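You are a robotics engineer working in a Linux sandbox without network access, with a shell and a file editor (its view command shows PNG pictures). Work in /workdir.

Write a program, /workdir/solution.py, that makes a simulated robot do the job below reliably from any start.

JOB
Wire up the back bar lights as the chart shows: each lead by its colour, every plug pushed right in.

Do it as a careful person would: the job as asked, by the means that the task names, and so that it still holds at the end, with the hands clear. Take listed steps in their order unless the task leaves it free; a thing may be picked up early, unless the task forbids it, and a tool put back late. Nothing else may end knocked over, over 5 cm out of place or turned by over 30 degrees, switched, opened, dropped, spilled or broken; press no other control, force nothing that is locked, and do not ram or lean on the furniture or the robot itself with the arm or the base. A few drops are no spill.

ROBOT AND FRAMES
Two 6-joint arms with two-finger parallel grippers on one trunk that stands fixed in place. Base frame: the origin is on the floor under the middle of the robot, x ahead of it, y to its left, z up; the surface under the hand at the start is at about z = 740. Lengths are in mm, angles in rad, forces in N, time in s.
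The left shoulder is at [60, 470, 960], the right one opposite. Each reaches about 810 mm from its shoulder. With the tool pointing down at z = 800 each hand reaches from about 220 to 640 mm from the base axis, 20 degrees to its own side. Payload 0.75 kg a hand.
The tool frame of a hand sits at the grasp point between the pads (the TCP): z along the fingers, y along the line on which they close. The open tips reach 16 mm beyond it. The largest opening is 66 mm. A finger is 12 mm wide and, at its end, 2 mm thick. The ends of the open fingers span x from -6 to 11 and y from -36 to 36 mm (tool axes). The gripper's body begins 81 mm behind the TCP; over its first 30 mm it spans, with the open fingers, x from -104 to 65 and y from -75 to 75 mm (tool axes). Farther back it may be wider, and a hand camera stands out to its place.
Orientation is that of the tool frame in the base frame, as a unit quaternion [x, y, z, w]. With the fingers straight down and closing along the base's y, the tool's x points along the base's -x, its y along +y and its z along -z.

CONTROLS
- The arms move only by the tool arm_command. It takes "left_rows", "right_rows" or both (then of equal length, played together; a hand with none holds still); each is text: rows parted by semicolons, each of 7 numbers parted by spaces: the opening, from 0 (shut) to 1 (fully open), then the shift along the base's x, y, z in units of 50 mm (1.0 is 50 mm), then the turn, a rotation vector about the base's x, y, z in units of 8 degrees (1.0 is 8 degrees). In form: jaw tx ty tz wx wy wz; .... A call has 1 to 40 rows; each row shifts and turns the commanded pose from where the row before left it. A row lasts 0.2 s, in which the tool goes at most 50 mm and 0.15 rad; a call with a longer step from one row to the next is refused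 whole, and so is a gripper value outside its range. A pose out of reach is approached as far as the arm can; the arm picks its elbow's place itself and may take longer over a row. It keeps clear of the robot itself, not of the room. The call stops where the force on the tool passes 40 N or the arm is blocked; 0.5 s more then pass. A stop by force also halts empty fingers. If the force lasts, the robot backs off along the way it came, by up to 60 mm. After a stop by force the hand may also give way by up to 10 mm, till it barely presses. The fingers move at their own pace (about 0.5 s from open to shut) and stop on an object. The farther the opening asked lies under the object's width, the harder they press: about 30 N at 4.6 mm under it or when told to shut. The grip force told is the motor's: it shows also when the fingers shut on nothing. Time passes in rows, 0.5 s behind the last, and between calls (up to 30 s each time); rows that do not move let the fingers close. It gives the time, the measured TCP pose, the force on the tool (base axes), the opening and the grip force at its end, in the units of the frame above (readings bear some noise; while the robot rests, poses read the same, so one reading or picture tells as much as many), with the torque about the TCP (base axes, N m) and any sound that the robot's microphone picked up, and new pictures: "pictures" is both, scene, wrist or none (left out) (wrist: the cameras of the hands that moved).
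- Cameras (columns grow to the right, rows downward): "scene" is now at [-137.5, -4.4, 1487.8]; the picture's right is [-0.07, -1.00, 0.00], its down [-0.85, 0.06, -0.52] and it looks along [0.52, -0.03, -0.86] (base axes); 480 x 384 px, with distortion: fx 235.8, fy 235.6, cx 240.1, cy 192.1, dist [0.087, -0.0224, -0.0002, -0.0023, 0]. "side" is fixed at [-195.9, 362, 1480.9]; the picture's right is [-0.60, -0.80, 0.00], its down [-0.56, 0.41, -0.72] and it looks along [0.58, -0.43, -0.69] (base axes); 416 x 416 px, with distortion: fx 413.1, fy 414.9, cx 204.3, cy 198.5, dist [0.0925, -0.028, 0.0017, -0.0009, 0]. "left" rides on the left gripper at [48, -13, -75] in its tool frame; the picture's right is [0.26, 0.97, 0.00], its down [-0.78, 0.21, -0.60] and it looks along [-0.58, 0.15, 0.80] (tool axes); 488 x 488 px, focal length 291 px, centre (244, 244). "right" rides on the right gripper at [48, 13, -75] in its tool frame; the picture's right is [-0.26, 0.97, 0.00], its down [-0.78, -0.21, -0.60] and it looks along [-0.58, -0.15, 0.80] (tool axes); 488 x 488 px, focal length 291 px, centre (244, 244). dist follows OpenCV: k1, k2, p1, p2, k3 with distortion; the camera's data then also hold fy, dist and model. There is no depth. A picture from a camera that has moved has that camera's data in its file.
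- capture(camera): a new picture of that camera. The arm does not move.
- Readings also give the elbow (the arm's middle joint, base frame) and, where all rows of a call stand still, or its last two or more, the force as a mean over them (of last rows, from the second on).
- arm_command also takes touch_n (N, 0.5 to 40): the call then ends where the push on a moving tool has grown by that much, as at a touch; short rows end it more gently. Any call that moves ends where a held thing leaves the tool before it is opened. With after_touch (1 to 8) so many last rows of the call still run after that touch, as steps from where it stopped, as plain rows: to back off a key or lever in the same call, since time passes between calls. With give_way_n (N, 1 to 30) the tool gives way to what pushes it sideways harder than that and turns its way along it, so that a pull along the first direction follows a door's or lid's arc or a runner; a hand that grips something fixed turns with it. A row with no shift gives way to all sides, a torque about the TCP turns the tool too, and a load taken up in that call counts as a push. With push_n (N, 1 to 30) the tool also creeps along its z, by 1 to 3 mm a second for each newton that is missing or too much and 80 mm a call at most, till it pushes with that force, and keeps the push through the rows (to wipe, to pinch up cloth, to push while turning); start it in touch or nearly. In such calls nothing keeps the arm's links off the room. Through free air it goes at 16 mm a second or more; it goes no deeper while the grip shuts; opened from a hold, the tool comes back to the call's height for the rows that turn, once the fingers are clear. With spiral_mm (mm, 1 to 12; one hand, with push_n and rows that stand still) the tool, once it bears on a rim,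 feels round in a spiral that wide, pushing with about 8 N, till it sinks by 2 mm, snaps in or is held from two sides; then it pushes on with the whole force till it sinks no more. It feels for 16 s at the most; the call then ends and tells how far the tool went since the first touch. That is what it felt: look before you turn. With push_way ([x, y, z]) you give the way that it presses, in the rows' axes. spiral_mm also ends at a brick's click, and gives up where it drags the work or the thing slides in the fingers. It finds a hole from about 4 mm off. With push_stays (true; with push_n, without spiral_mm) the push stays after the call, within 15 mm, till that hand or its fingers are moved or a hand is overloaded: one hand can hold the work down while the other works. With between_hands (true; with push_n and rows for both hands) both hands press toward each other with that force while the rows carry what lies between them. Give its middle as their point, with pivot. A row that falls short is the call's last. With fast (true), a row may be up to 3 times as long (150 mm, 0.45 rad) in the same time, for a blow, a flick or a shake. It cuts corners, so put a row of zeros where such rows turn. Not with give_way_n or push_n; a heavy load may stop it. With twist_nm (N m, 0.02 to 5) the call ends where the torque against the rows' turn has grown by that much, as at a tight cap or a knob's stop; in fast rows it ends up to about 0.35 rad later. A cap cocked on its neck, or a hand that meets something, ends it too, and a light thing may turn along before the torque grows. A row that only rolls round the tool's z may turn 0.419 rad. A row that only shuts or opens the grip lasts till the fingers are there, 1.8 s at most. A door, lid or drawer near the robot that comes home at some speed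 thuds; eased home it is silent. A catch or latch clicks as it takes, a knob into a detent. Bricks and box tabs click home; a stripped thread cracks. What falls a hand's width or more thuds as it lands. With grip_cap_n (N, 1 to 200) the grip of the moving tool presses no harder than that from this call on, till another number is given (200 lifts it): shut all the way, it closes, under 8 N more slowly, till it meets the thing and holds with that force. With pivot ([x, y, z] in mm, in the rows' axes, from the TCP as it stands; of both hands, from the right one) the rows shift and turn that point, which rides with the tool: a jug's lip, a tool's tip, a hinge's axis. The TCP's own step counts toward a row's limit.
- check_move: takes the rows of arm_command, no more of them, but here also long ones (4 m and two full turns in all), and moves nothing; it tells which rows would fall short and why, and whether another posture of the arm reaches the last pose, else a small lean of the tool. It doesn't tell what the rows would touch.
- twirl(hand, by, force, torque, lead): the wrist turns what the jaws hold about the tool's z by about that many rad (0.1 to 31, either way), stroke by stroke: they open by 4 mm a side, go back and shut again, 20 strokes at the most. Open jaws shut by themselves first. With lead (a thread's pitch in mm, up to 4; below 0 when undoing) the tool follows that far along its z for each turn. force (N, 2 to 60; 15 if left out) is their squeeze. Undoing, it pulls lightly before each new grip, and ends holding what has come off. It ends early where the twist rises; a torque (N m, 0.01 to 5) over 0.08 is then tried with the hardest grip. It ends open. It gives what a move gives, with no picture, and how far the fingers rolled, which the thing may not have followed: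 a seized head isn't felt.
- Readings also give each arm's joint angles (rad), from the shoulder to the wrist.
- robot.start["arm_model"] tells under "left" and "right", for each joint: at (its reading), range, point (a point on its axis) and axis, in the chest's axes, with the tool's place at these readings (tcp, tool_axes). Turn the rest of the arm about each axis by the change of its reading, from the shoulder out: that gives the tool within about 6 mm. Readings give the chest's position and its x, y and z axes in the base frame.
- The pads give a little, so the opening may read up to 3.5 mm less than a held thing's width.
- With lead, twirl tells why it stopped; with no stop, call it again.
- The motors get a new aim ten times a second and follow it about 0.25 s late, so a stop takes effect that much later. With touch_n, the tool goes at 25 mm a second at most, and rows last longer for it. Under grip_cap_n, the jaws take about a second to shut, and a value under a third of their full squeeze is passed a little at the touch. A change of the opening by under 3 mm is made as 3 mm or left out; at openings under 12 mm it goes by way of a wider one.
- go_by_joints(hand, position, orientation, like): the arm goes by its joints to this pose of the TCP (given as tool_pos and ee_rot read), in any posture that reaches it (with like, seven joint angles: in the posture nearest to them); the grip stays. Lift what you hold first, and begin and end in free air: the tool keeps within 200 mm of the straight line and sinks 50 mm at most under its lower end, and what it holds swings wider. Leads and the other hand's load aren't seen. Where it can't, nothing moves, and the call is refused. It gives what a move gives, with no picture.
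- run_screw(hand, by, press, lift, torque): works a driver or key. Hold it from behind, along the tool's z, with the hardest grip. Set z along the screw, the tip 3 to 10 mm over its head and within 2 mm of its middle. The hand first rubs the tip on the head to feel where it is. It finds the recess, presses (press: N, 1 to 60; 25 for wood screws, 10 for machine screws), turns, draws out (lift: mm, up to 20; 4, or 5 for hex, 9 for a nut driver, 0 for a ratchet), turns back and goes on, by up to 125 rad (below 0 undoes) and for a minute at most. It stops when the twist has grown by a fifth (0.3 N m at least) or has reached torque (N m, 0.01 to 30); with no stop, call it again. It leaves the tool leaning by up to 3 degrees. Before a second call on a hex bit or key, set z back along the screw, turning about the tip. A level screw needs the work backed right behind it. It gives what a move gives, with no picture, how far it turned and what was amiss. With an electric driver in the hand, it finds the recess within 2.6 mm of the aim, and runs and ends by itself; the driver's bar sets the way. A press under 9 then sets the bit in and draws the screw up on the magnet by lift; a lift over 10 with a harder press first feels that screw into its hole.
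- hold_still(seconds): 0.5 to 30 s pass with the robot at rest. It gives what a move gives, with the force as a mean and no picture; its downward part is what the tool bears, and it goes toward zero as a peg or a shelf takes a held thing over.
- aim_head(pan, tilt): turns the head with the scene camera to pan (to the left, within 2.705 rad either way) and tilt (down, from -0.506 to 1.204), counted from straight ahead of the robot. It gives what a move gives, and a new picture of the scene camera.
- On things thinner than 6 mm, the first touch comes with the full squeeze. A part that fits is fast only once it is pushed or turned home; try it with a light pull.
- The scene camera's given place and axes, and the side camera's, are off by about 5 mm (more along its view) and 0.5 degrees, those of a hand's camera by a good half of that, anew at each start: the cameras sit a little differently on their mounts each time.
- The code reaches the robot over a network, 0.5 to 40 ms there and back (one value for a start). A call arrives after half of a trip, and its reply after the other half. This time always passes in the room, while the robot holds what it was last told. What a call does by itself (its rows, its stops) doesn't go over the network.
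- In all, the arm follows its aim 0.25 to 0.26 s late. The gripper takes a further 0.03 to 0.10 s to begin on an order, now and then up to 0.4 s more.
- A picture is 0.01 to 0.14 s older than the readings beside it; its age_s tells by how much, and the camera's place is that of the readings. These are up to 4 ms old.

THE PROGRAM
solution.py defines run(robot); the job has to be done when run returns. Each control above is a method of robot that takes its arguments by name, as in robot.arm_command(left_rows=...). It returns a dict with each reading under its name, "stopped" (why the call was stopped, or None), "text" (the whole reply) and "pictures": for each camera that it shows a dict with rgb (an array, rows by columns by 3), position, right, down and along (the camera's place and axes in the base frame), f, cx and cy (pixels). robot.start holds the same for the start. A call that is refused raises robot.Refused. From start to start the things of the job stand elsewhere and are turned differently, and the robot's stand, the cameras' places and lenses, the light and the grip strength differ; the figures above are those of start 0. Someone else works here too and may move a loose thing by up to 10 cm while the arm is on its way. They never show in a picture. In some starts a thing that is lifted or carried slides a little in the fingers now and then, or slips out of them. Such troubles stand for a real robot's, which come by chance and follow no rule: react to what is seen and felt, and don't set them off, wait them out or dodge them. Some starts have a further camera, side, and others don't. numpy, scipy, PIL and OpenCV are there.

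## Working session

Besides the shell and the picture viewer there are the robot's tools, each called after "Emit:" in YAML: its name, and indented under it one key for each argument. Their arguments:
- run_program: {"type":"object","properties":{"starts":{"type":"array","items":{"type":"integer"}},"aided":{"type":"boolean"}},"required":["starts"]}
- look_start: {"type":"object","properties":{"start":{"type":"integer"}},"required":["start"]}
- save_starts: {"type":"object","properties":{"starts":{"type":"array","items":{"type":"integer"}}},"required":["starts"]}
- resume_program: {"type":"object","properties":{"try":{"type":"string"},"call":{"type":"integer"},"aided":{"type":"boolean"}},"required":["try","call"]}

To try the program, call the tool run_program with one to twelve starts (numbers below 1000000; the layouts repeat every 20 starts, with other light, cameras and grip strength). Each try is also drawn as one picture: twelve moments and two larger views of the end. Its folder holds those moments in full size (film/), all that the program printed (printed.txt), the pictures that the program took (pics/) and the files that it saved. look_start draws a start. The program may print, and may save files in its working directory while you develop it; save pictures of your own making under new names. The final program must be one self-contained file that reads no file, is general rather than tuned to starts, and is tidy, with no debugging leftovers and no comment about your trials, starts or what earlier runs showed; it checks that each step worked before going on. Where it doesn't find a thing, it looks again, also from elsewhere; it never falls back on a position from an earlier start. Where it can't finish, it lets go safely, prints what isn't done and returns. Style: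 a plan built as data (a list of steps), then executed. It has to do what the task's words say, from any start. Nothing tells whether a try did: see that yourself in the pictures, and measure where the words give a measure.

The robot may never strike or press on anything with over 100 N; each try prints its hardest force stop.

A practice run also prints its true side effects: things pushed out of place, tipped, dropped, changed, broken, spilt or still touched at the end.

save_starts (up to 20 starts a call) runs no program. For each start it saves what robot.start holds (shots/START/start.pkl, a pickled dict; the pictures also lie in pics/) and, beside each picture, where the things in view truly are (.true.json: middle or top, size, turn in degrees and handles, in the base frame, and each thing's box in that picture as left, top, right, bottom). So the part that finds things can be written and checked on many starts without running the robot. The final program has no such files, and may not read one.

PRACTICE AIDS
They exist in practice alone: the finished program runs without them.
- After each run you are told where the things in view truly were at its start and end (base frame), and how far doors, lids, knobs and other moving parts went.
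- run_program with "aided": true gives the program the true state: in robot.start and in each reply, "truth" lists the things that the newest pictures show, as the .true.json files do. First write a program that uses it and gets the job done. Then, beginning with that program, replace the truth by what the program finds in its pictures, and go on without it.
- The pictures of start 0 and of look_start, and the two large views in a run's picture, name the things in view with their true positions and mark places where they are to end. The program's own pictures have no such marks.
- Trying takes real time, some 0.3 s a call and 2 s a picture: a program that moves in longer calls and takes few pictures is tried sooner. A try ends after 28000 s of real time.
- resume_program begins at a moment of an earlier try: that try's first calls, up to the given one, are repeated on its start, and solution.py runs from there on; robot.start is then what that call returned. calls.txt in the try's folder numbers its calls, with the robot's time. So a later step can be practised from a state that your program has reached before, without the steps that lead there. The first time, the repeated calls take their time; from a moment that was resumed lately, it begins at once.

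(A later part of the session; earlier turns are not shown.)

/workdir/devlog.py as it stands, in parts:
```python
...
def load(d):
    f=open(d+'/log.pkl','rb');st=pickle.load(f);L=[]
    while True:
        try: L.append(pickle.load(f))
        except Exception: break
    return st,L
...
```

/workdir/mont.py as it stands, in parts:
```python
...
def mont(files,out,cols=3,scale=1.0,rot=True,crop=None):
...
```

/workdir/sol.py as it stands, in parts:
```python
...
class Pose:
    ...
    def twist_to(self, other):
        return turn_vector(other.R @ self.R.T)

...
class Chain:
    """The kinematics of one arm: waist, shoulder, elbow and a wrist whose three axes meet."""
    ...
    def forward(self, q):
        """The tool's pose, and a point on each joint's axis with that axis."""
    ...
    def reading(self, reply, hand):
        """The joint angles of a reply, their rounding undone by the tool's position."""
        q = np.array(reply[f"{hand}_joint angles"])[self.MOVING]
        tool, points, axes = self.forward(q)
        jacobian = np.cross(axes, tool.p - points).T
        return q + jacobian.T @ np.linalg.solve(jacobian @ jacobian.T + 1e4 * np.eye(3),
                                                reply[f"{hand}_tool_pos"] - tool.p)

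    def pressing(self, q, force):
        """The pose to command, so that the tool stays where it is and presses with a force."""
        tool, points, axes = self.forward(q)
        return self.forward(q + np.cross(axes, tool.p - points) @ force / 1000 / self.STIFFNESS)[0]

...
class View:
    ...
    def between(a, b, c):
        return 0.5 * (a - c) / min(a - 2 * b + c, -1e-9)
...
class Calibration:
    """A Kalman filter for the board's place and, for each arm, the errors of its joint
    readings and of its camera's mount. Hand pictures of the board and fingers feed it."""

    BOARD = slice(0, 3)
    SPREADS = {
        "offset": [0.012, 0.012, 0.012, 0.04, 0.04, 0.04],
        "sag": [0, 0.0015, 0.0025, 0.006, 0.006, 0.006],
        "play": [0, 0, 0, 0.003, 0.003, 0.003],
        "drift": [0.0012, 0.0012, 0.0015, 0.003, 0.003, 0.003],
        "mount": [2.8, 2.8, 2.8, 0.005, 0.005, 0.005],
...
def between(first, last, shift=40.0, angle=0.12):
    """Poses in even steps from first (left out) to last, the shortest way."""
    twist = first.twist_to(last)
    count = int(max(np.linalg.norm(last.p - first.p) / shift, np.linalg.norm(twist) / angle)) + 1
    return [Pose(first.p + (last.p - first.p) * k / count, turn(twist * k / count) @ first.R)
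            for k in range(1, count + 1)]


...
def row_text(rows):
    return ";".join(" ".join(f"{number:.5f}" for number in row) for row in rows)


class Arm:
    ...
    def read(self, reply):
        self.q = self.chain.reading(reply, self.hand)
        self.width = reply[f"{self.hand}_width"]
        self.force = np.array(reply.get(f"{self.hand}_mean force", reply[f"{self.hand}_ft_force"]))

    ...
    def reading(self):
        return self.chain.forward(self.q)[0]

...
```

Emit:
run_program:
  starts: [13,14,15,16,17,18,24,32]

```text
start 13: the program ran to its end; ended at 1833 s after 841 calls; force stops 10, the hardest at 40 N; side effects: none; picture: runs/014_start13/film.png
truly, at the start (base frame, mm): black lead middle [400.0, 202.0, 743.0]; black plug middle [387.0, 339.0, 746.0], turned 5.0 degrees; black plug middle [413.0, 67.0, 746.0], turned 6.0 degrees; white lead middle [340.0, -223.0, 743.0]; white plug middle [339.0, -86.0, 746.0], turned 0.0 degrees; white plug middle [343.0, -359.0, 746.0], turned 1.0 degrees; red lead middle [298.0, 75.0, 743.0]; red plug middle [296.0, 312.0, 746.0], turned -3.0 degrees; red plug middle [301.0, -162.0, 746.0], turned 3.0 degrees; blue lead middle [250.0, 81.0, 743.0]; blue plug middle [228.0, 337.0, 746.0], turned 2.0 degrees; blue plug middle [270.0, -175.0, 746.0], turned 13.0 degrees; yellow lead middle [224.0, 28.0, 743.0]; yellow plug middle [189.0, 219.0, 746.0], turned -158.0 degrees; yellow plug middle [225.0, -168.0, 746.0], turned 178.0 degrees
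truly, at the end (base frame, mm): black lead middle [358.0, 263.0, 759.0]; black plug middle [432.0, 310.0, 770.0], turned -114.0 degrees; black plug middle [431.0, 221.0, 769.0], turned 160.0 degrees; white lead middle [357.0, 122.0, 758.0]; white plug middle [431.0, 168.0, 769.0], turned 106.0 degrees; white plug middle [430.0, 84.0, 769.0], turned 107.0 degrees; red lead middle [329.0, -109.0, 751.0]; red plug middle [431.0, 38.0, 769.0], turned 107.0 degrees; red plug middle [431.0, -250.0, 769.0], turned 98.0 degrees; blue lead middle [329.0, -183.0, 753.0]; blue plug middle [432.0, -8.0, 770.0], turned 135.0 degrees; blue plug middle [432.0, -350.0, 770.0], turned 93.0 degrees; yellow lead middle [328.0, -98.0, 759.0]; yellow plug middle [432.0, -54.0, 770.0], turned -90.0 degrees; yellow plug middle [431.0, -149.0, 769.0], turned 98.0 degrees

start 14: the program ran to its end; ended at 1799 s after 789 calls; force stops 6, the hardest at 42 N; side effects: none; picture: runs/014_start14/film.png
truly, at the start (base frame, mm): black lead middle [331.0, 228.0, 743.0]; black plug middle [308.0, 363.0, 746.0], turned 9.0 degrees; black plug middle [355.0, 94.0, 746.0], turned 11.0 degrees; white lead middle [375.0, -203.0, 743.0]; white plug middle [383.0, -66.0, 746.0], turned -4.0 degrees; white plug middle [368.0, -339.0, 746.0], turned -2.0 degrees; red lead middle [355.0, -77.0, 743.0]; red plug middle [399.0, 156.0, 746.0], turned -14.0 degrees; red plug middle [312.0, -310.0, 746.0], turned -8.0 degrees; blue lead middle [247.0, -60.0, 743.0]; blue plug middle [272.0, 196.0, 746.0], turned -173.0 degrees; blue plug middle [222.0, -315.0, 746.0], turned 8.0 degrees; yellow lead middle [229.0, 65.0, 743.0]; yellow plug middle [235.0, 262.0, 746.0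], turned -180.0 degrees; yellow plug middle [195.0, -127.0, 746.0], turned 160.0 degrees; wiring chart middle [767.0, 3.0, 873.0], turned -83.0 degrees
truly, at the end (base frame, mm): black lead middle [358.0, 262.0, 759.0]; black plug middle [432.0, 309.0, 769.0], turned 110.0 degrees; black plug middle [432.0, 221.0, 769.0], turned -105.0 degrees; white lead middle [375.0, 92.0, 767.0]; white plug middle [431.0, 168.0, 770.0], turned 98.0 degrees; white plug middle [431.0, 83.0, 770.0], turned 105.0 degrees; red lead middle [330.0, -106.0, 750.0]; red plug middle [431.0, 38.0, 769.0], turned 105.0 degrees; red plug middle [431.0, -250.0, 770.0], turned 110.0 degrees; blue lead middle [328.0, -179.0, 752.0]; blue plug middle [431.0, -8.0, 769.0], turned 103.0 degrees; blue plug middle [431.0, -350.0, 770.0], turned 95.0 degrees; yellow lead middle [368.0, -47.0, 758.0]; yellow plug middle [427.0, -53.0, 768.0], turned -101.0 degrees; yellow plug middle [432.0, -150.0, 770.0], turned -94.0 degrees

start 15: the program ran to its end; ended at 945 s after 417 calls; force stops 1, the hardest at 40 N; side effects: none; picture: runs/014_start15/film.png
truly, at the start (base frame, mm): black lead middle [454.0, 185.0, 743.0]; black plug middle [458.0, 322.0, 746.0], turned -2.0 degrees; black plug middle [450.0, 49.0, 746.0], turned -1.0 degrees; white lead middle [400.0, -148.0, 745.0]; white plug middle [430.0, -15.0, 746.0], turned -17.0 degrees; white plug middle [387.0, -284.0, 746.0], turned -6.0 degrees; red lead middle [401.0, 1.0, 743.0]; red plug middle [366.0, 235.0, 746.0], turned 7.0 degrees; red plug middle [433.0, -233.0, 746.0], turned 2.0 degrees; blue lead middle [334.0, 111.0, 744.0]; blue plug middle [333.0, 368.0, 746.0], turned 177.0 degrees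; blue plug middle [332.0, -145.0, 746.0], turned 179.0 degrees; yellow lead middle [337.0, 197.0, 743.0]; yellow plug middle [386.0, 387.0, 746.0], turned 171.0 degrees; yellow plug middle [288.0, 7.0, 746.0], turned -7.0 degrees
truly, at the end (base frame, mm): black lead middle [408.0, 364.0, 759.0]; black plug middle [481.0, 410.0, 769.0], turned 117.0 degrees; black plug middle [482.0, 321.0, 770.0], turned -91.0 degrees; white lead middle [408.0, 224.0, 758.0]; white plug middle [481.0, 269.0, 769.0], turned -94.0 degrees; white plug middle [481.0, 184.0, 769.0], turned 93.0 degrees; red lead middle [379.0, -8.0, 751.0]; red plug middle [481.0, 138.0, 769.0], turned 108.0 degrees; red plug middle [481.0, -150.0, 770.0], turned 136.0 degrees; blue lead middle [377.0, -77.0, 752.0]; blue plug middle [481.0, 92.0, 769.0], turned 141.0 degrees; blue plug middle [481.0, -250.0, 769.0], turned 100.0 degrees; yellow lead middle [379.0, -2.0, 755.0]; yellow plug middle [481.0, 46.0, 769.0], turned 95.0 degrees; yellow plug middle [481.0, -50.0, 770.0], turned -94.0 degrees

start 16: the program ran to its end; ended at 1253 s after 567 calls; force stops 10, the hardest at 43 N; side effects: none; picture: runs/014_start16/film.png
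truly, at the start (base frame, mm): black lead middle [450.0, 332.0, 743.0]; black plug middle [443.0, 469.0, 746.0], turned 2.0 degrees; black plug middle [457.0, 196.0, 746.0], turned 4.0 degrees; white lead middle [459.0, -89.0, 743.0]; white plug middle [478.0, 46.0, 746.0], turned -8.0 degrees; white plug middle [441.0, -225.0, 746.0], turned -7.0 degrees; red lead middle [413.0, 121.0, 743.0]; red plug middle [405.0, 357.0, 746.0], turned -2.0 degrees; red plug middle [420.0, -116.0, 746.0], turned 4.0 degrees; blue lead middle [352.0, 12.0, 743.0]; blue plug middle [380.0, 267.0, 746.0], turned -29.0 degrees; blue plug middle [324.0, -243.0, 746.0], turned 3.0 degrees; yellow lead middle [325.0, 165.0, 744.0]; yellow plug middle [325.0, 361.0, 746.0], turned -178.0 degrees; yellow plug middle [278.0, -23.0, 746.0], turned 156.0 degrees
truly, at the end (base frame, mm): black lead middle [459.0, 360.0, 766.0]; black plug middle [532.0, 410.0, 770.0], turned 107.0 degrees; black plug middle [531.0, 321.0, 770.0], turned 99.0 degrees; white lead middle [458.0, 223.0, 757.0]; white plug middle [531.0, 269.0, 769.0], turned 102.0 degrees; white plug middle [531.0, 184.0, 770.0], turned -118.0 degrees; red lead middle [428.0, -5.0, 751.0]; red plug middle [531.0, 138.0, 769.0], turned 106.0 degrees; red plug middle [531.0, -150.0, 769.0], turned -178.0 degrees; blue lead middle [427.0, -78.0, 754.0]; blue plug middle [531.0, 92.0, 769.0], turned 101.0 degrees; blue plug middle [531.0, -250.0, 769.0], turned -100.0 degrees; yellow lead middle [428.0, -6.0, 756.0]; yellow plug middle [531.0, 46.0, 769.0], turned 90.0 degrees; yellow plug middle [531.0, -50.0, 770.0], turned -90.0 degrees

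start 17: the program ran to its end; ended at 876 s after 397 calls; force stops 3, the hardest at 40 N; side effects: none; picture: runs/014_start17/film.png
truly, at the start (base frame, mm): black lead middle [430.0, 122.0, 743.0]; black plug middle [448.0, 258.0, 746.0], turned -8.0 degrees; black plug middle [413.0, -13.0, 746.0], turned -7.0 degrees; white lead middle [409.0, -224.0, 743.0]; white plug middle [426.0, -88.0, 746.0], turned -7.0 degrees; white plug middle [393.0, -359.0, 746.0], turned -6.0 degrees; red lead middle [342.0, 53.0, 743.0]; red plug middle [327.0, 289.0, 746.0], turned 0.0 degrees; red plug middle [357.0, -183.0, 746.0], turned 6.0 degrees; blue lead middle [368.0, -17.0, 743.0]; blue plug middle [364.0, 240.0, 746.0], turned -171.0 degrees; blue plug middle [372.0, -273.0, 746.0], turned 12.0 degrees; yellow lead middle [281.0, -35.0, 743.0]; yellow plug middle [279.0, 162.0, 746.0], turned -174.0 degrees; yellow plug middle [283.0, -231.0, 746.0], turned 31.0 degrees
truly, at the end (base frame, mm): black lead middle [408.0, 210.0, 758.0]; black plug middle [481.0, 259.0, 769.0], turned 115.0 degrees; black plug middle [481.0, 170.0, 769.0], turned 131.0 degrees; white lead middle [408.0, 74.0, 759.0]; white plug middle [481.0, 119.0, 769.0], turned 109.0 degrees; white plug middle [481.0, 34.0, 770.0], turned 95.0 degrees; red lead middle [379.0, -160.0, 753.0]; red plug middle [482.0, -12.0, 770.0], turned -91.0 degrees; red plug middle [481.0, -300.0, 770.0], turned 101.0 degrees; blue lead middle [379.0, -227.0, 751.0]; blue plug middle [482.0, -58.0, 770.0], turned -105.0 degrees; blue plug middle [481.0, -400.0, 770.0], turned 92.0 degrees; yellow lead middle [378.0, -155.0, 755.0]; yellow plug middle [481.0, -104.0, 769.0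], turned 99.0 degrees; yellow plug middle [481.0, -200.0, 770.0], turned -101.0 degrees

start 18: the program ran to its end; ended at 1692 s after 710 calls; force stops 11, the hardest at 41 N; side effects: none; picture: runs/014_start18/film.png
truly, at the start (base frame, mm): black lead middle [391.0, 85.0, 743.0]; black plug middle [378.0, 221.0, 746.0], turned -174.0 degrees; black plug middle [402.0, -52.0, 746.0], turned -176.0 degrees; white lead middle [367.0, -109.0, 746.0]; white plug middle [391.0, 25.0, 750.0], turned -13.0 degrees; white plug middle [362.0, -245.0, 746.0], turned 0.0 degrees; red lead middle [357.0, 80.0, 743.0]; red plug middle [331.0, 315.0, 746.0], turned 6.0 degrees; red plug middle [385.0, -154.0, 746.0], turned 2.0 degrees; blue lead middle [317.0, 84.0, 743.0]; blue plug middle [295.0, 340.0, 746.0], turned -164.0 degrees; blue plug middle [338.0, -171.0, 746.0], turned 16.0 degrees; yellow lead middle [246.0, -9.0, 743.0]; yellow plug middle [243.0, 187.0, 746.0], turned -173.0 degrees; yellow plug middle [248.0, -206.0, 746.0], turned 32.0 degrees; wiring chart middle [713.0, -6.0, 873.0], turned -100.0 degrees
truly, at the end (base frame, mm): black lead middle [358.0, 261.0, 761.0]; black plug middle [430.0, 309.0, 770.0], turned 81.0 degrees; black plug middle [431.0, 220.0, 769.0], turned -117.0 degrees; white lead middle [358.0, 122.0, 759.0]; white plug middle [431.0, 168.0, 769.0], turned 98.0 degrees; white plug middle [431.0, 83.0, 769.0], turned -163.0 degrees; red lead middle [386.0, -141.0, 761.0]; red plug middle [432.0, 37.0, 770.0], turned -98.0 degrees; red plug middle [429.0, -249.0, 770.0], turned 82.0 degrees; blue lead middle [373.0, -152.0, 757.0]; blue plug middle [431.0, -8.0, 770.0], turned -93.0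 degrees; blue plug middle [431.0, -349.0, 770.0], turned 92.0 degrees; yellow lead middle [360.0, -123.0, 805.0]; yellow plug middle [431.0, -55.0, 770.0], turned -89.0 degrees; yellow plug middle [431.0, -150.0, 769.0], turned -92.0 degrees

start 24: the program ran to its end; ended at 3542 s after 1556 calls; force stops 58, the hardest at 48 N; side effects: none; picture: runs/014_start24/film.png
truly, at the start (base frame, mm): black lead middle [364.0, 193.0, 744.0]; black plug middle [392.0, 327.0, 746.0], turned -10.0 degrees; black plug middle [340.0, 58.0, 746.0], turned -11.0 degrees; white lead middle [334.0, -180.0, 745.0]; white plug middle [397.0, -58.0, 747.0], turned -28.0 degrees; white plug middle [285.0, -307.0, 746.0], turned -20.0 degrees; red lead middle [358.0, 98.0, 743.0]; red plug middle [327.0, 333.0, 746.0], turned 7.0 degrees; red plug middle [389.0, -137.0, 746.0], turned 8.0 degrees; blue lead middle [312.0, 132.0, 743.0]; blue plug middle [291.0, 388.0, 746.0], turned -163.0 degrees; blue plug middle [333.0, -124.0, 746.0], turned 16.0 degrees; yellow lead middle [222.0, 151.0, 743.0]; yellow plug middle [237.0, 347.0, 746.0], turned -178.0 degrees; yellow plug middle [208.0, -45.0, 746.0], turned 27.0 degrees; wiring chart middle [727.0, -2.0, 873.0], turned -83.0 degrees
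truly, at the end (base frame, mm): black lead middle [358.0, 312.0, 764.0]; black plug middle [431.0, 360.0, 769.0], turned -94.0 degrees; black plug middle [432.0, 271.0, 770.0], turned 93.0 degrees; white lead middle [358.0, 174.0, 759.0]; white plug middle [431.0, 218.0, 769.0], turned -93.0 degrees; white plug middle [432.0, 134.0, 769.0], turned 91.0 degrees; red lead middle [349.0, -71.0, 757.0]; red plug middle [430.0, 88.0, 769.0], turned -90.0 degrees; red plug middle [431.0, -200.0, 770.0], turned 103.0 degrees; blue lead middle [359.0, -110.0, 757.0]; blue plug middle [431.0, 41.0, 770.0], turned 148.0 degrees; blue plug middle [431.0, -299.0, 769.0], turned 83.0 degrees; yellow lead middle [353.0, -67.0, 766.0]; yellow plug middle [431.0, -4.0, 769.0], turned -48.0 degrees; yellow plug middle [421.0, -91.0, 746.0], turned -20.0 degrees

start 32: the program ran to its end; ended at 2823 s after 1261 calls; force stops 48, the hardest at 43 N; side effects: none; picture: runs/014_start32/film.png
truly, at the start (base frame, mm): black lead middle [352.0, 146.0, 743.0]; black plug middle [316.0, 278.0, 746.0], turned 15.0 degrees; black plug middle [389.0, 15.0, 746.0], turned 16.0 degrees; white lead middle [446.0, -212.0, 743.0]; white plug middle [454.0, -75.0, 746.0], turned -4.0 degrees; red lead middle [367.0, -138.0, 745.0]; red plug middle [407.0, 92.0, 747.0], turned -23.0 degrees; red plug middle [362.0, -374.0, 746.0], turned -1.0 degrees; blue lead middle [424.0, -2.0, 743.0]; blue plug middle [462.0, 252.0, 746.0], turned 178.0 degrees; blue plug middle [385.0, -256.0, 746.0], turned 3.0 degrees; yellow lead middle [298.0, -114.0, 743.0]; yellow plug middle [291.0, 83.0, 746.0], turned -172.0 degrees; yellow plug middle [306.0, -311.0, 746.0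], turned 33.0 degrees
truly, at the end (base frame, mm): black lead middle [417.0, 195.0, 755.0]; black plug middle [481.0, 260.0, 770.0], turned -96.0 degrees; black plug middle [477.0, 170.0, 769.0], turned 105.0 degrees; white lead middle [414.0, 100.0, 762.0]; white plug middle [481.0, 119.0, 770.0], turned 92.0 degrees; red lead middle [392.0, -150.0, 754.0]; red plug middle [481.0, -12.0, 769.0], turned 90.0 degrees; red plug middle [481.0, -300.0, 769.0], turned -110.0 degrees; blue lead middle [382.0, -228.0, 749.0]; blue plug middle [474.0, -60.0, 761.0], turned -110.0 degrees; blue plug middle [481.0, -400.0, 770.0], turned 91.0 degrees; yellow lead middle [404.0, -207.0, 759.0]; yellow plug middle [481.0, -105.0, 770.0], turned 92.0 degrees; yellow plug middle [481.0, -200.0, 770.0], turned 151.0 degrees
```

```bash
cd /workdir && cat > t_wag.py <<'E'
import re,glob,sys,collections
for d in sorted(glob.glob('runs/%s_*'%sys.argv[1]),key=lambda d:int(d.split('start')[1])):
    L=open(d+'/out.txt').read().split('\n');R=collections.OrderedDict()
    for i,l in enumerate(L):
        if '=====' in l: cur=''.join(l.split('=====')[1].split('{')[0].split()[1:]).replace('splitter','s').replace('light','').replace('dimmer','d').replace('powerpack','p')[:3]
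        if 'waggle from' in l: h=l.split()[3][0]
        if 'WSNAP' in l or 'WNOSNAP' in l:
            T=re.findall(r'(-?[\d.]+)/(-?\d+),(-?\d+)(\*?)',l);k=next((j for j,t in enumerate(T) if t[3]),None)
            R.setdefault(cur,[]).append('x' if k is None else str(k+1))
    print(d[9:],' '.join(k+':'+''.join(v[:9])+('…' if len(v)>9 else '') for k,v in R.items()),'|',L[-3][:70])
E
python3 t_wag.py 014
```

```text
start13 she:xxxxxxx3 men:1 til:1 sC:xxxxxxxx4 sB:1 sA:xx2 sIN:1 dOU:3 dIN:1 pOU:1 | Every plug is right in.
start14 she:1 men:2 til:1 sC:xxxxxxxxx… sB:1 sA:1 sIN:1 dOU:1 dIN:2 pOU:4 | Not done: yellow lead into splitter C
start15 she:1 men:1 til:2 sC:4 sB:1 sA:1 sIN:1 dOU:1 dIN:1 pOU:1 | Every plug is right in.
start16 she:2 men:1 til:4 sC:1 sB:1 sA:1 sIN:1 dOU:xxxx4 dIN:2 pOU:2 | Every plug is right in.
start17 she:1 men:1 til:2 sC:x4 sB:1 sA:1 dOU:1 dIN:1 pOU:3 | Every plug is right in.
start18 she:xxxx4 men:x3 til:1 sC:4 sB:1 sA:2 sIN:1 dOU:2 dIN:3 pOU:1 | Every plug is right in.
start24 she:xxxxxxxxx men:1 til:xxx4 sC:2 sB:2 sA:2 sIN:1 dOU:1 dIN:xxxxxxxxx… pOU:xxxxxxxxx… | Not done: yellow lead into shelf light
start32 she:4 men:x4xxxxxxx… til:2 sC:x4 sB:xxxxx sA:xx4 sIN:1 dOU:11 dIN:xxxxxxxxx… pOU:3 | Not done: black lead into dimmer IN; blue lead into splitter B
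```

```bash
cd /workdir && cat > t_seg.py <<'E'
import sys,re
L=open(sys.argv[1]+'/out.txt').read().split('\n');on=False;n=0;skip=int(sys.argv[4]) if len(sys.argv)>4 else 0
for l in L:
    if '=====' in l: on=sys.argv[2] in l
    if on and not any(k in l for k in('choose','find','PRESS HOME',"isn't right in")):
        n+=1
        if n>skip: print(re.sub(r' +',' ',l)[:170])
        if n>=skip+int(sys.argv[3]): break
E
python3 t_seg.py runs/014_start24 "dimmer IN" 22; echo; python3 t_seg.py runs/014_start13 "shelf" 24
```

```text
556 ===== black dimmer IN {('l', 20): 0.7, ('l', 15): 0.8, ('l', 10): 1.0}
559 close_in 0s left behind 3 pitch 20 roll 0 FIT clutter 0.00 cost 0.7 plug (312,355,-104°) [0.81]
562 take w 11.5 N 27.8 miss [ 0.9 -1.3 1.2]
563 hold True [0.8 0.2 0.7] pitch 0.6 0.37 [ 74 75 -46] w 11.5 tip [-1.1 -4.1] roll 8
566 push from [-4.5 -0.5 0.1] [-5.1 3.4 2.7] w 11.5
575 NOSNAP True -3.4/6,5 -2.1/6,4 0.0/3,1 1.2/9,5 2.9/13,6 3.2/14,4 4.0/17,5 5.4/22,7 5.2/3,3
577 gap dimmer IN 4.5 [-4.5 -0.5 -0.3] 0.39 [ 50 76 -53] 5
578 gap dimmer IN 4.7 [-4.7 -0.5 -0.1] 0.37 [ 52 75 -56] 5
579 gap dimmer IN 4.5 [-4.5 -0.3 -0.1] 0.42 [ 57 75 -57] 7
583 waggle from left [5.5 0. 0. ] [-5.2 2.8 4.1] w 6.1
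586 STOP row 7 (left hand): force at 40 N 
587 STOP row 7 (left hand): force at 40 N 
588 WNOSNAP 6.5/14,2 7.0/24,3 6.7/1,-0 6.9/0,-1 6.9/1,-1
590 gap dimmer IN 5.6 [-5.6 -1.3 -0.5] 0.30 [ 45 71 -49] 3
591 gap dimmer IN 5.5 [-5.5 -1. -0.3] 0.32 [ 54 73 -57] 4
592 gap dimmer IN 5.4 [-5.4 0. -0.1] 0.40 [ 55 72 -58] 7
596 waggle from left [ 4.6 0. -0. ] [-6.9 3.8 4.9] w 6.1
599 STOP row 7 (left hand): force at 45 N 
600 STOP row 4 (left hand): force at 44 N 
601 WNOSNAP 5.7/13,0 6.8/24,3 6.6/2,0 6.5/1,1 6.5/2,1
603 gap dimmer IN 6.2 [-6.2 -1.1 -0.8] 0.30 [ 47 70 -51] 3
604 gap dimmer IN 6.2 [-6.2 -1. -0.3] 0.31 [ 52 73 -58] 5

 41 ===== yellow shelf light {('r', 20): 0.0, ('r', 15): 0.2, ('r', 25): 0.2}
 45 close_in 0s right behind 3 pitch 10 roll -10 FIT clutter 0.00 cost 0.9 plug (228,-166,-92°) [0.96]
 48 take w 11.4 N 32.3 miss [0.1 1. 0.7]
 49 hold True [ 0.9 -0.2 -0.1] pitch -0.0 0.27 [ 79 89 -42] w 11.4 tip [-3.3 -2.4] roll 0
 51 push from [-3.4 0.2 -0.4] [-7.1 -6.7 2.6] w 11.4
 60 NOSNAP True -1.8/5,-5 -0.9/6,-6 0.8/7,-6 2.0/7,-6 2.9/10,-7 3.4/12,-6 4.8/16,-6 5.3/20,-9 5.2/-4,4
 62 gap shelf light 5.5 [-5.5 0.3 0. ] 0.28 [ 70 89 -56] 4
 63 gap shelf light 5.3 [-5.3 0.3 0.1] 0.28 [ 63 87 -52] 4
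 64 gap shelf light 5.7 [-5.7 0.3 0.2] 0.29 [ 68 89 -58] 5
 68 waggle from right [ 4.3 -0. 0. ] [-5.5 -5.6 3.6] w 5.7
 71 STOP row 4 (right hand): force at 40 N 
 72 STOP row 4 (right hand): the arm was blocked
 73 WNOSNAP 5.6/12,2 6.7/21,-0 6.9/1,0 7.7/-2,2 7.6/-0,2
 75 gap shelf light 5.2 [-5.2 1. 0. ] 0.21 [ 49 72 -37] 3
 76 gap shelf light 5.1 [-5.1 0.8 0.1] 0.24 [ 59 78 -50] 4
 77 gap shelf light 5.0 [-5. 0. 0.] 0.28 [ 66 90 -58] 4
 81 waggle from right [ 5. -0. 0.] [-4.7 -4.2 4.2] w 6.0
 84 STOP row 4 (right hand): force at 40 N 
 85 STOP row 4 (right hand): the arm was blocked
 86 WNOSNAP 5.5/12,2 5.8/20,-0 6.0/2,-0 7.1/-2,3 7.0/-1,2
 88 gap shelf light 4.6 [-4.6 1.2 -0.3] 0.19 [ 50 62 -38] 3
 89 gap shelf light 4.1 [-4.1 1. -0.2] 0.20 [ 58 66 -48] 4
 90 gap shelf light 4.7 [-4.7 0.3 0.2] 0.25 [ 63 90 -56] 4
 94 waggle from right [ 5.3 -0. 0. ] [-3.4 -2.9 4.3] w 6.0
```

```bash
cd /workdir && sed -n 66,70p runs/014_start13/calls.txt | cut -c1-150; cat > exp_w.py <<'E'
import sys,pickle; sys.path.insert(0,'/workdir')
from sol import *
from devlog import *
np.set_printoptions(precision=1,suppress=True,linewidth=190)
D,H='/workdir/runs/014_start13','right'
class A:
    def __init__(s,robot):
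        s.r=robot;s.ch=Chain(pickle.load(open(D+'/log.pkl','rb')),H);s.rep=robot.start;s.q=s.ch.reading(s.rep,H);s.T0=s.cmd=s.ch.forward(s.q)[0];s.open=0;s.ims=[]
    def go(s,poses,tag,pic=True,**k):
        rows=[]
        for p in poses:
            for st in between(s.cmd,p,48,0.145): rows.append([s.open,*(st.p-s.cmd.p)/50,*np.degrees(s.cmd.twist_to(st))/8]);s.cmd=st
        rows.append([s.open]+[0]*6)
        r=s.rep=s.r.arm_command(**{H+'_rows':row_text(rows)},pictures='wrist' if pic else 'none',**k);s.q=s.ch.reading(r,H);T=s.ch.forward(s.q)[0]
        if r['stopped']: s.cmd=T
        print(tag,'d',T.p-s.T0.p,np.degrees(s.T0.twist_to(T)),'F',np.array(r[H+'_ft_force']),'w',r[H+'_width'],r.get('heard') or '',(r['stopped'] or '')[30:80])
        if pic:
            im=np.uint8(255*(r['pictures'][H]['rgb'][::-1,::-1,::-1]/255)**.7)[170:350,170:320];im=cv2.resize(im,None,fx=2,fy=2,interpolation=cv2.INTER_CUBIC);cv2.putText(im,tag,(3,14),0,.5,(0,255,255));s.ims.append(im)
        return r.get('heard')
def run(robot):
    sys.stdout=open('out.txt','w',buffering=1);a=A(robot);q0=a.q
    a.go([a.cmd],'rest')
    for F in [(10,0,0),(20,0,0),(20,6,0),(20,-6,0),(20,0,0),(20,0,6),(20,0,-6),(20,0,0),(25,8,0),(25,-8,0),(25,0,8),(25,0,-8),(25,0,0),(0,0,0)]:
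        if a.go([a.ch.pressing(q0,np.array(F,float))],str(F)): break
    from mont import mont
    mont(a.ims,'/workdir/v/a.png',5)
E
cp exp_w.py solution.py
```

```text
66 165.8 s arm_command
67 168.2 s arm_command
68 170.2 s arm_command
69 172.7 s arm_command
70 175.2 s arm_command
```

Emit:
resume_program:
  try: "014_start13"
  call: 68

```text
start 13: the program ran to its end; ended at 175 s after 5 calls; force stops 0; side effects: bl yellow lead b is still touched; picture: runs/015_start13/film.png
truly, at the start (base frame, mm): black lead middle [400.0, 202.0, 743.0]; black plug middle [387.0, 339.0, 746.0], turned 5.0 degrees; black plug middle [413.0, 67.0, 746.0], turned 6.0 degrees; white lead middle [340.0, -223.0, 743.0]; white plug middle [339.0, -86.0, 746.0], turned 0.0 degrees; white plug middle [343.0, -359.0, 746.0], turned 1.0 degrees; red lead middle [298.0, 75.0, 743.0]; red plug middle [296.0, 312.0, 746.0], turned -3.0 degrees; red plug middle [301.0, -162.0, 746.0], turned 3.0 degrees; blue lead middle [250.0, 81.0, 743.0]; blue plug middle [228.0, 337.0, 746.0], turned 2.0 degrees; blue plug middle [270.0, -175.0, 746.0], turned 13.0 degrees; yellow lead middle [224.0, 28.0, 743.0]; yellow plug middle [189.0, 219.0, 746.0], turned -158.0 degrees; yellow plug middle [225.0, -168.0, 746.0], turned 178.0 degrees
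truly, at the end (base frame, mm): black lead middle [367.0, 447.0, 743.0]; black plug middle [358.0, 584.0, 746.0], turned 0.0 degrees; black plug middle [383.0, 312.0, 747.0], turned 8.0 degrees; white lead middle [314.0, 444.0, 743.0]; white plug middle [311.0, 580.0, 746.0], turned -1.0 degrees; white plug middle [318.0, 307.0, 747.0], turned 2.0 degrees; red lead middle [298.0, 75.0, 743.0]; red plug middle [296.0, 312.0, 746.0], turned -3.0 degrees; red plug middle [301.0, -162.0, 746.0], turned 3.0 degrees; blue lead middle [250.0, 81.0, 743.0]; blue plug middle [228.0, 337.0, 746.0], turned 3.0 degrees; blue plug middle [270.0, -175.0, 746.0], turned 10.0 degrees; yellow lead middle [288.0, -45.0, 752.0]; yellow plug middle [199.0, 127.0, 747.0], turned -162.0 degrees; yellow plug middle [431.0, -151.0, 771.0], turned -81.0 degrees; wiring chart middle [722.0, 108.0, 873.0], turned -74.0 degrees
```

```bash
cd /workdir && ls && cat runs/015_start13/out.txt | tail -30 && wc -l src/*.py && cat exp_w.py
```

```text
__pycache__
build.sh
dev.py
devlog.py
e1.py
ed.py
exp009.py
exp_w.py
fing.py
fr.py
fr2.py
hooks.py
hull.py
kfit.py
kin.py
mkdev.sh
mkstress.sh
mont.py
ortho.py
ortho2.py
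pics
plot.py
runs
sfm.py
shots
sol.py
solution.py
src
src_010
src_012
src_013
start0
summ.py
t_arch.py
t_ba.py
t_ba2.py
t_board.py
t_body.py
t_c9.py
t_c9b.py
t_cal.py
t_chart.py
t_ci.py
t_close.py
t_col.py
t_dump.py
t_ev.py
t_fit.py
t_fit2.py
t_fit3.py
t_fit4.py
t_force.py
t_fp.py
t_grip.py
t_hold.py
t_k.py
t_kp.py
t_kp2.py
t_kp3.py
t_lay.py
t_lead.py
t_mk.py
t_mk2.py
t_off.py
t_pic.py
t_plug.py
t_plugdim.py
t_push.py
t_rep.py
t_rest.py
t_rest2.py
t_sag.py
t_seg.py
t_snap.py
t_stiff.py
t_txt.py
t_under.py
t_wag.py
v
rest d [-0.   0.1 -0.1] [0. 0. 0.] F [-4.2 -3.6  3.6] w 5.7  
(10, 0, 0) d [ 0.2  0.3 -0.4] [-0.1 -0.   0.1] F [-18.9  -8.8   3.4] w 5.7  
(20, 0, 0) d [ 1.4  0.8 -0.4] [-0.1 -0.4  0.1] F [-23.4  -6.1   1.9] w 5.7  
(20, 6, 0) d [2.7 3.  1.4] [ 0.4 -0.5 -0.1] F [-22.9  -8.7   0.4] w 5.7  
(20, -6, 0) d [ 5.2 -0.3  1.4] [-0.1 -0.6  0. ] F [-19.3   3.5   3.4] w 5.7 snap 
  211 src/p1_geometry.py
  222 src/p2_board.py
  218 src/p3_calibration.py
  347 src/p4_plugs.py
  173 src/p5_arm.py
  193 src/p6_rig.py
  161 src/p7_grips.py
  367 src/p8_job.py
   62 src/p9_plan.py
 1954 total
import sys,pickle; sys.path.insert(0,'/workdir')
from sol import *
from devlog import *
np.set_printoptions(precision=1,suppress=True,linewidth=190)
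D,H='/workdir/runs/014_start13','right'
class A:
    def __init__(s,robot):
        s.r=robot;s.ch=Chain(pickle.load(open(D+'/log.pkl','rb')),H);s.rep=robot.start;s.q=s.ch.reading(s.rep,H);s.T0=s.cmd=s.ch.forward(s.q)[0];s.open=0;s.ims=[]
    def go(s,poses,tag,pic=True,**k):
        rows=[]
        for p in poses:
            for st in between(s.cmd,p,48,0.145): rows.append([s.open,*(st.p-s.cmd.p)/50,*np.degrees(s.cmd.twist_to(st))/8]);s.cmd=st
        rows.append([s.open]+[0]*6)
        r=s.rep=s.r.arm_command(**{H+'_rows':row_text(rows)},pictures='wrist' if pic else 'none',**k);s.q=s.ch.reading(r,H);T=s.ch.forward(s.q)[0]
        if r['stopped']: s.cmd=T
        print(tag,'d',T.p-s.T0.p,np.degrees(s.T0.twist_to(T)),'F',np.array(r[H+'_ft_force']),'w',r[H+'_width'],r.get('heard') or '',(r['stopped'] or '')[30:80])
        if pic:
            im=np.uint8(255*(r['pictures'][H]['rgb'][::-1,::-1,::-1]/255)**.7)[170:350,170:320];im=cv2.resize(im,None,fx=2,fy=2,interpolation=cv2.INTER_CUBIC);cv2.putText(im,tag,(3,14),0,.5,(0,255,255));s.ims.append(im)
        return r.get('heard')
def run(robot):
    sys.stdout=open('out.txt','w',buffering=1);a=A(robot);q0=a.q
    a.go([a.cmd],'rest')
    for F in [(10,0,0),(20,0,0),(20,6,0),(20,-6,0),(20,0,0),(20,0,6),(20,0,-6),(20,0,0),(25,8,0),(25,-8,0),(25,0,8),(25,0,-8),(25,0,0),(0,0,0)]:
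        if a.go([a.ch.pressing(q0,np.array(F,float))],str(F)): break
    from mont import mont
    mont(a.ims,'/workdir/v/a.png',5)
```

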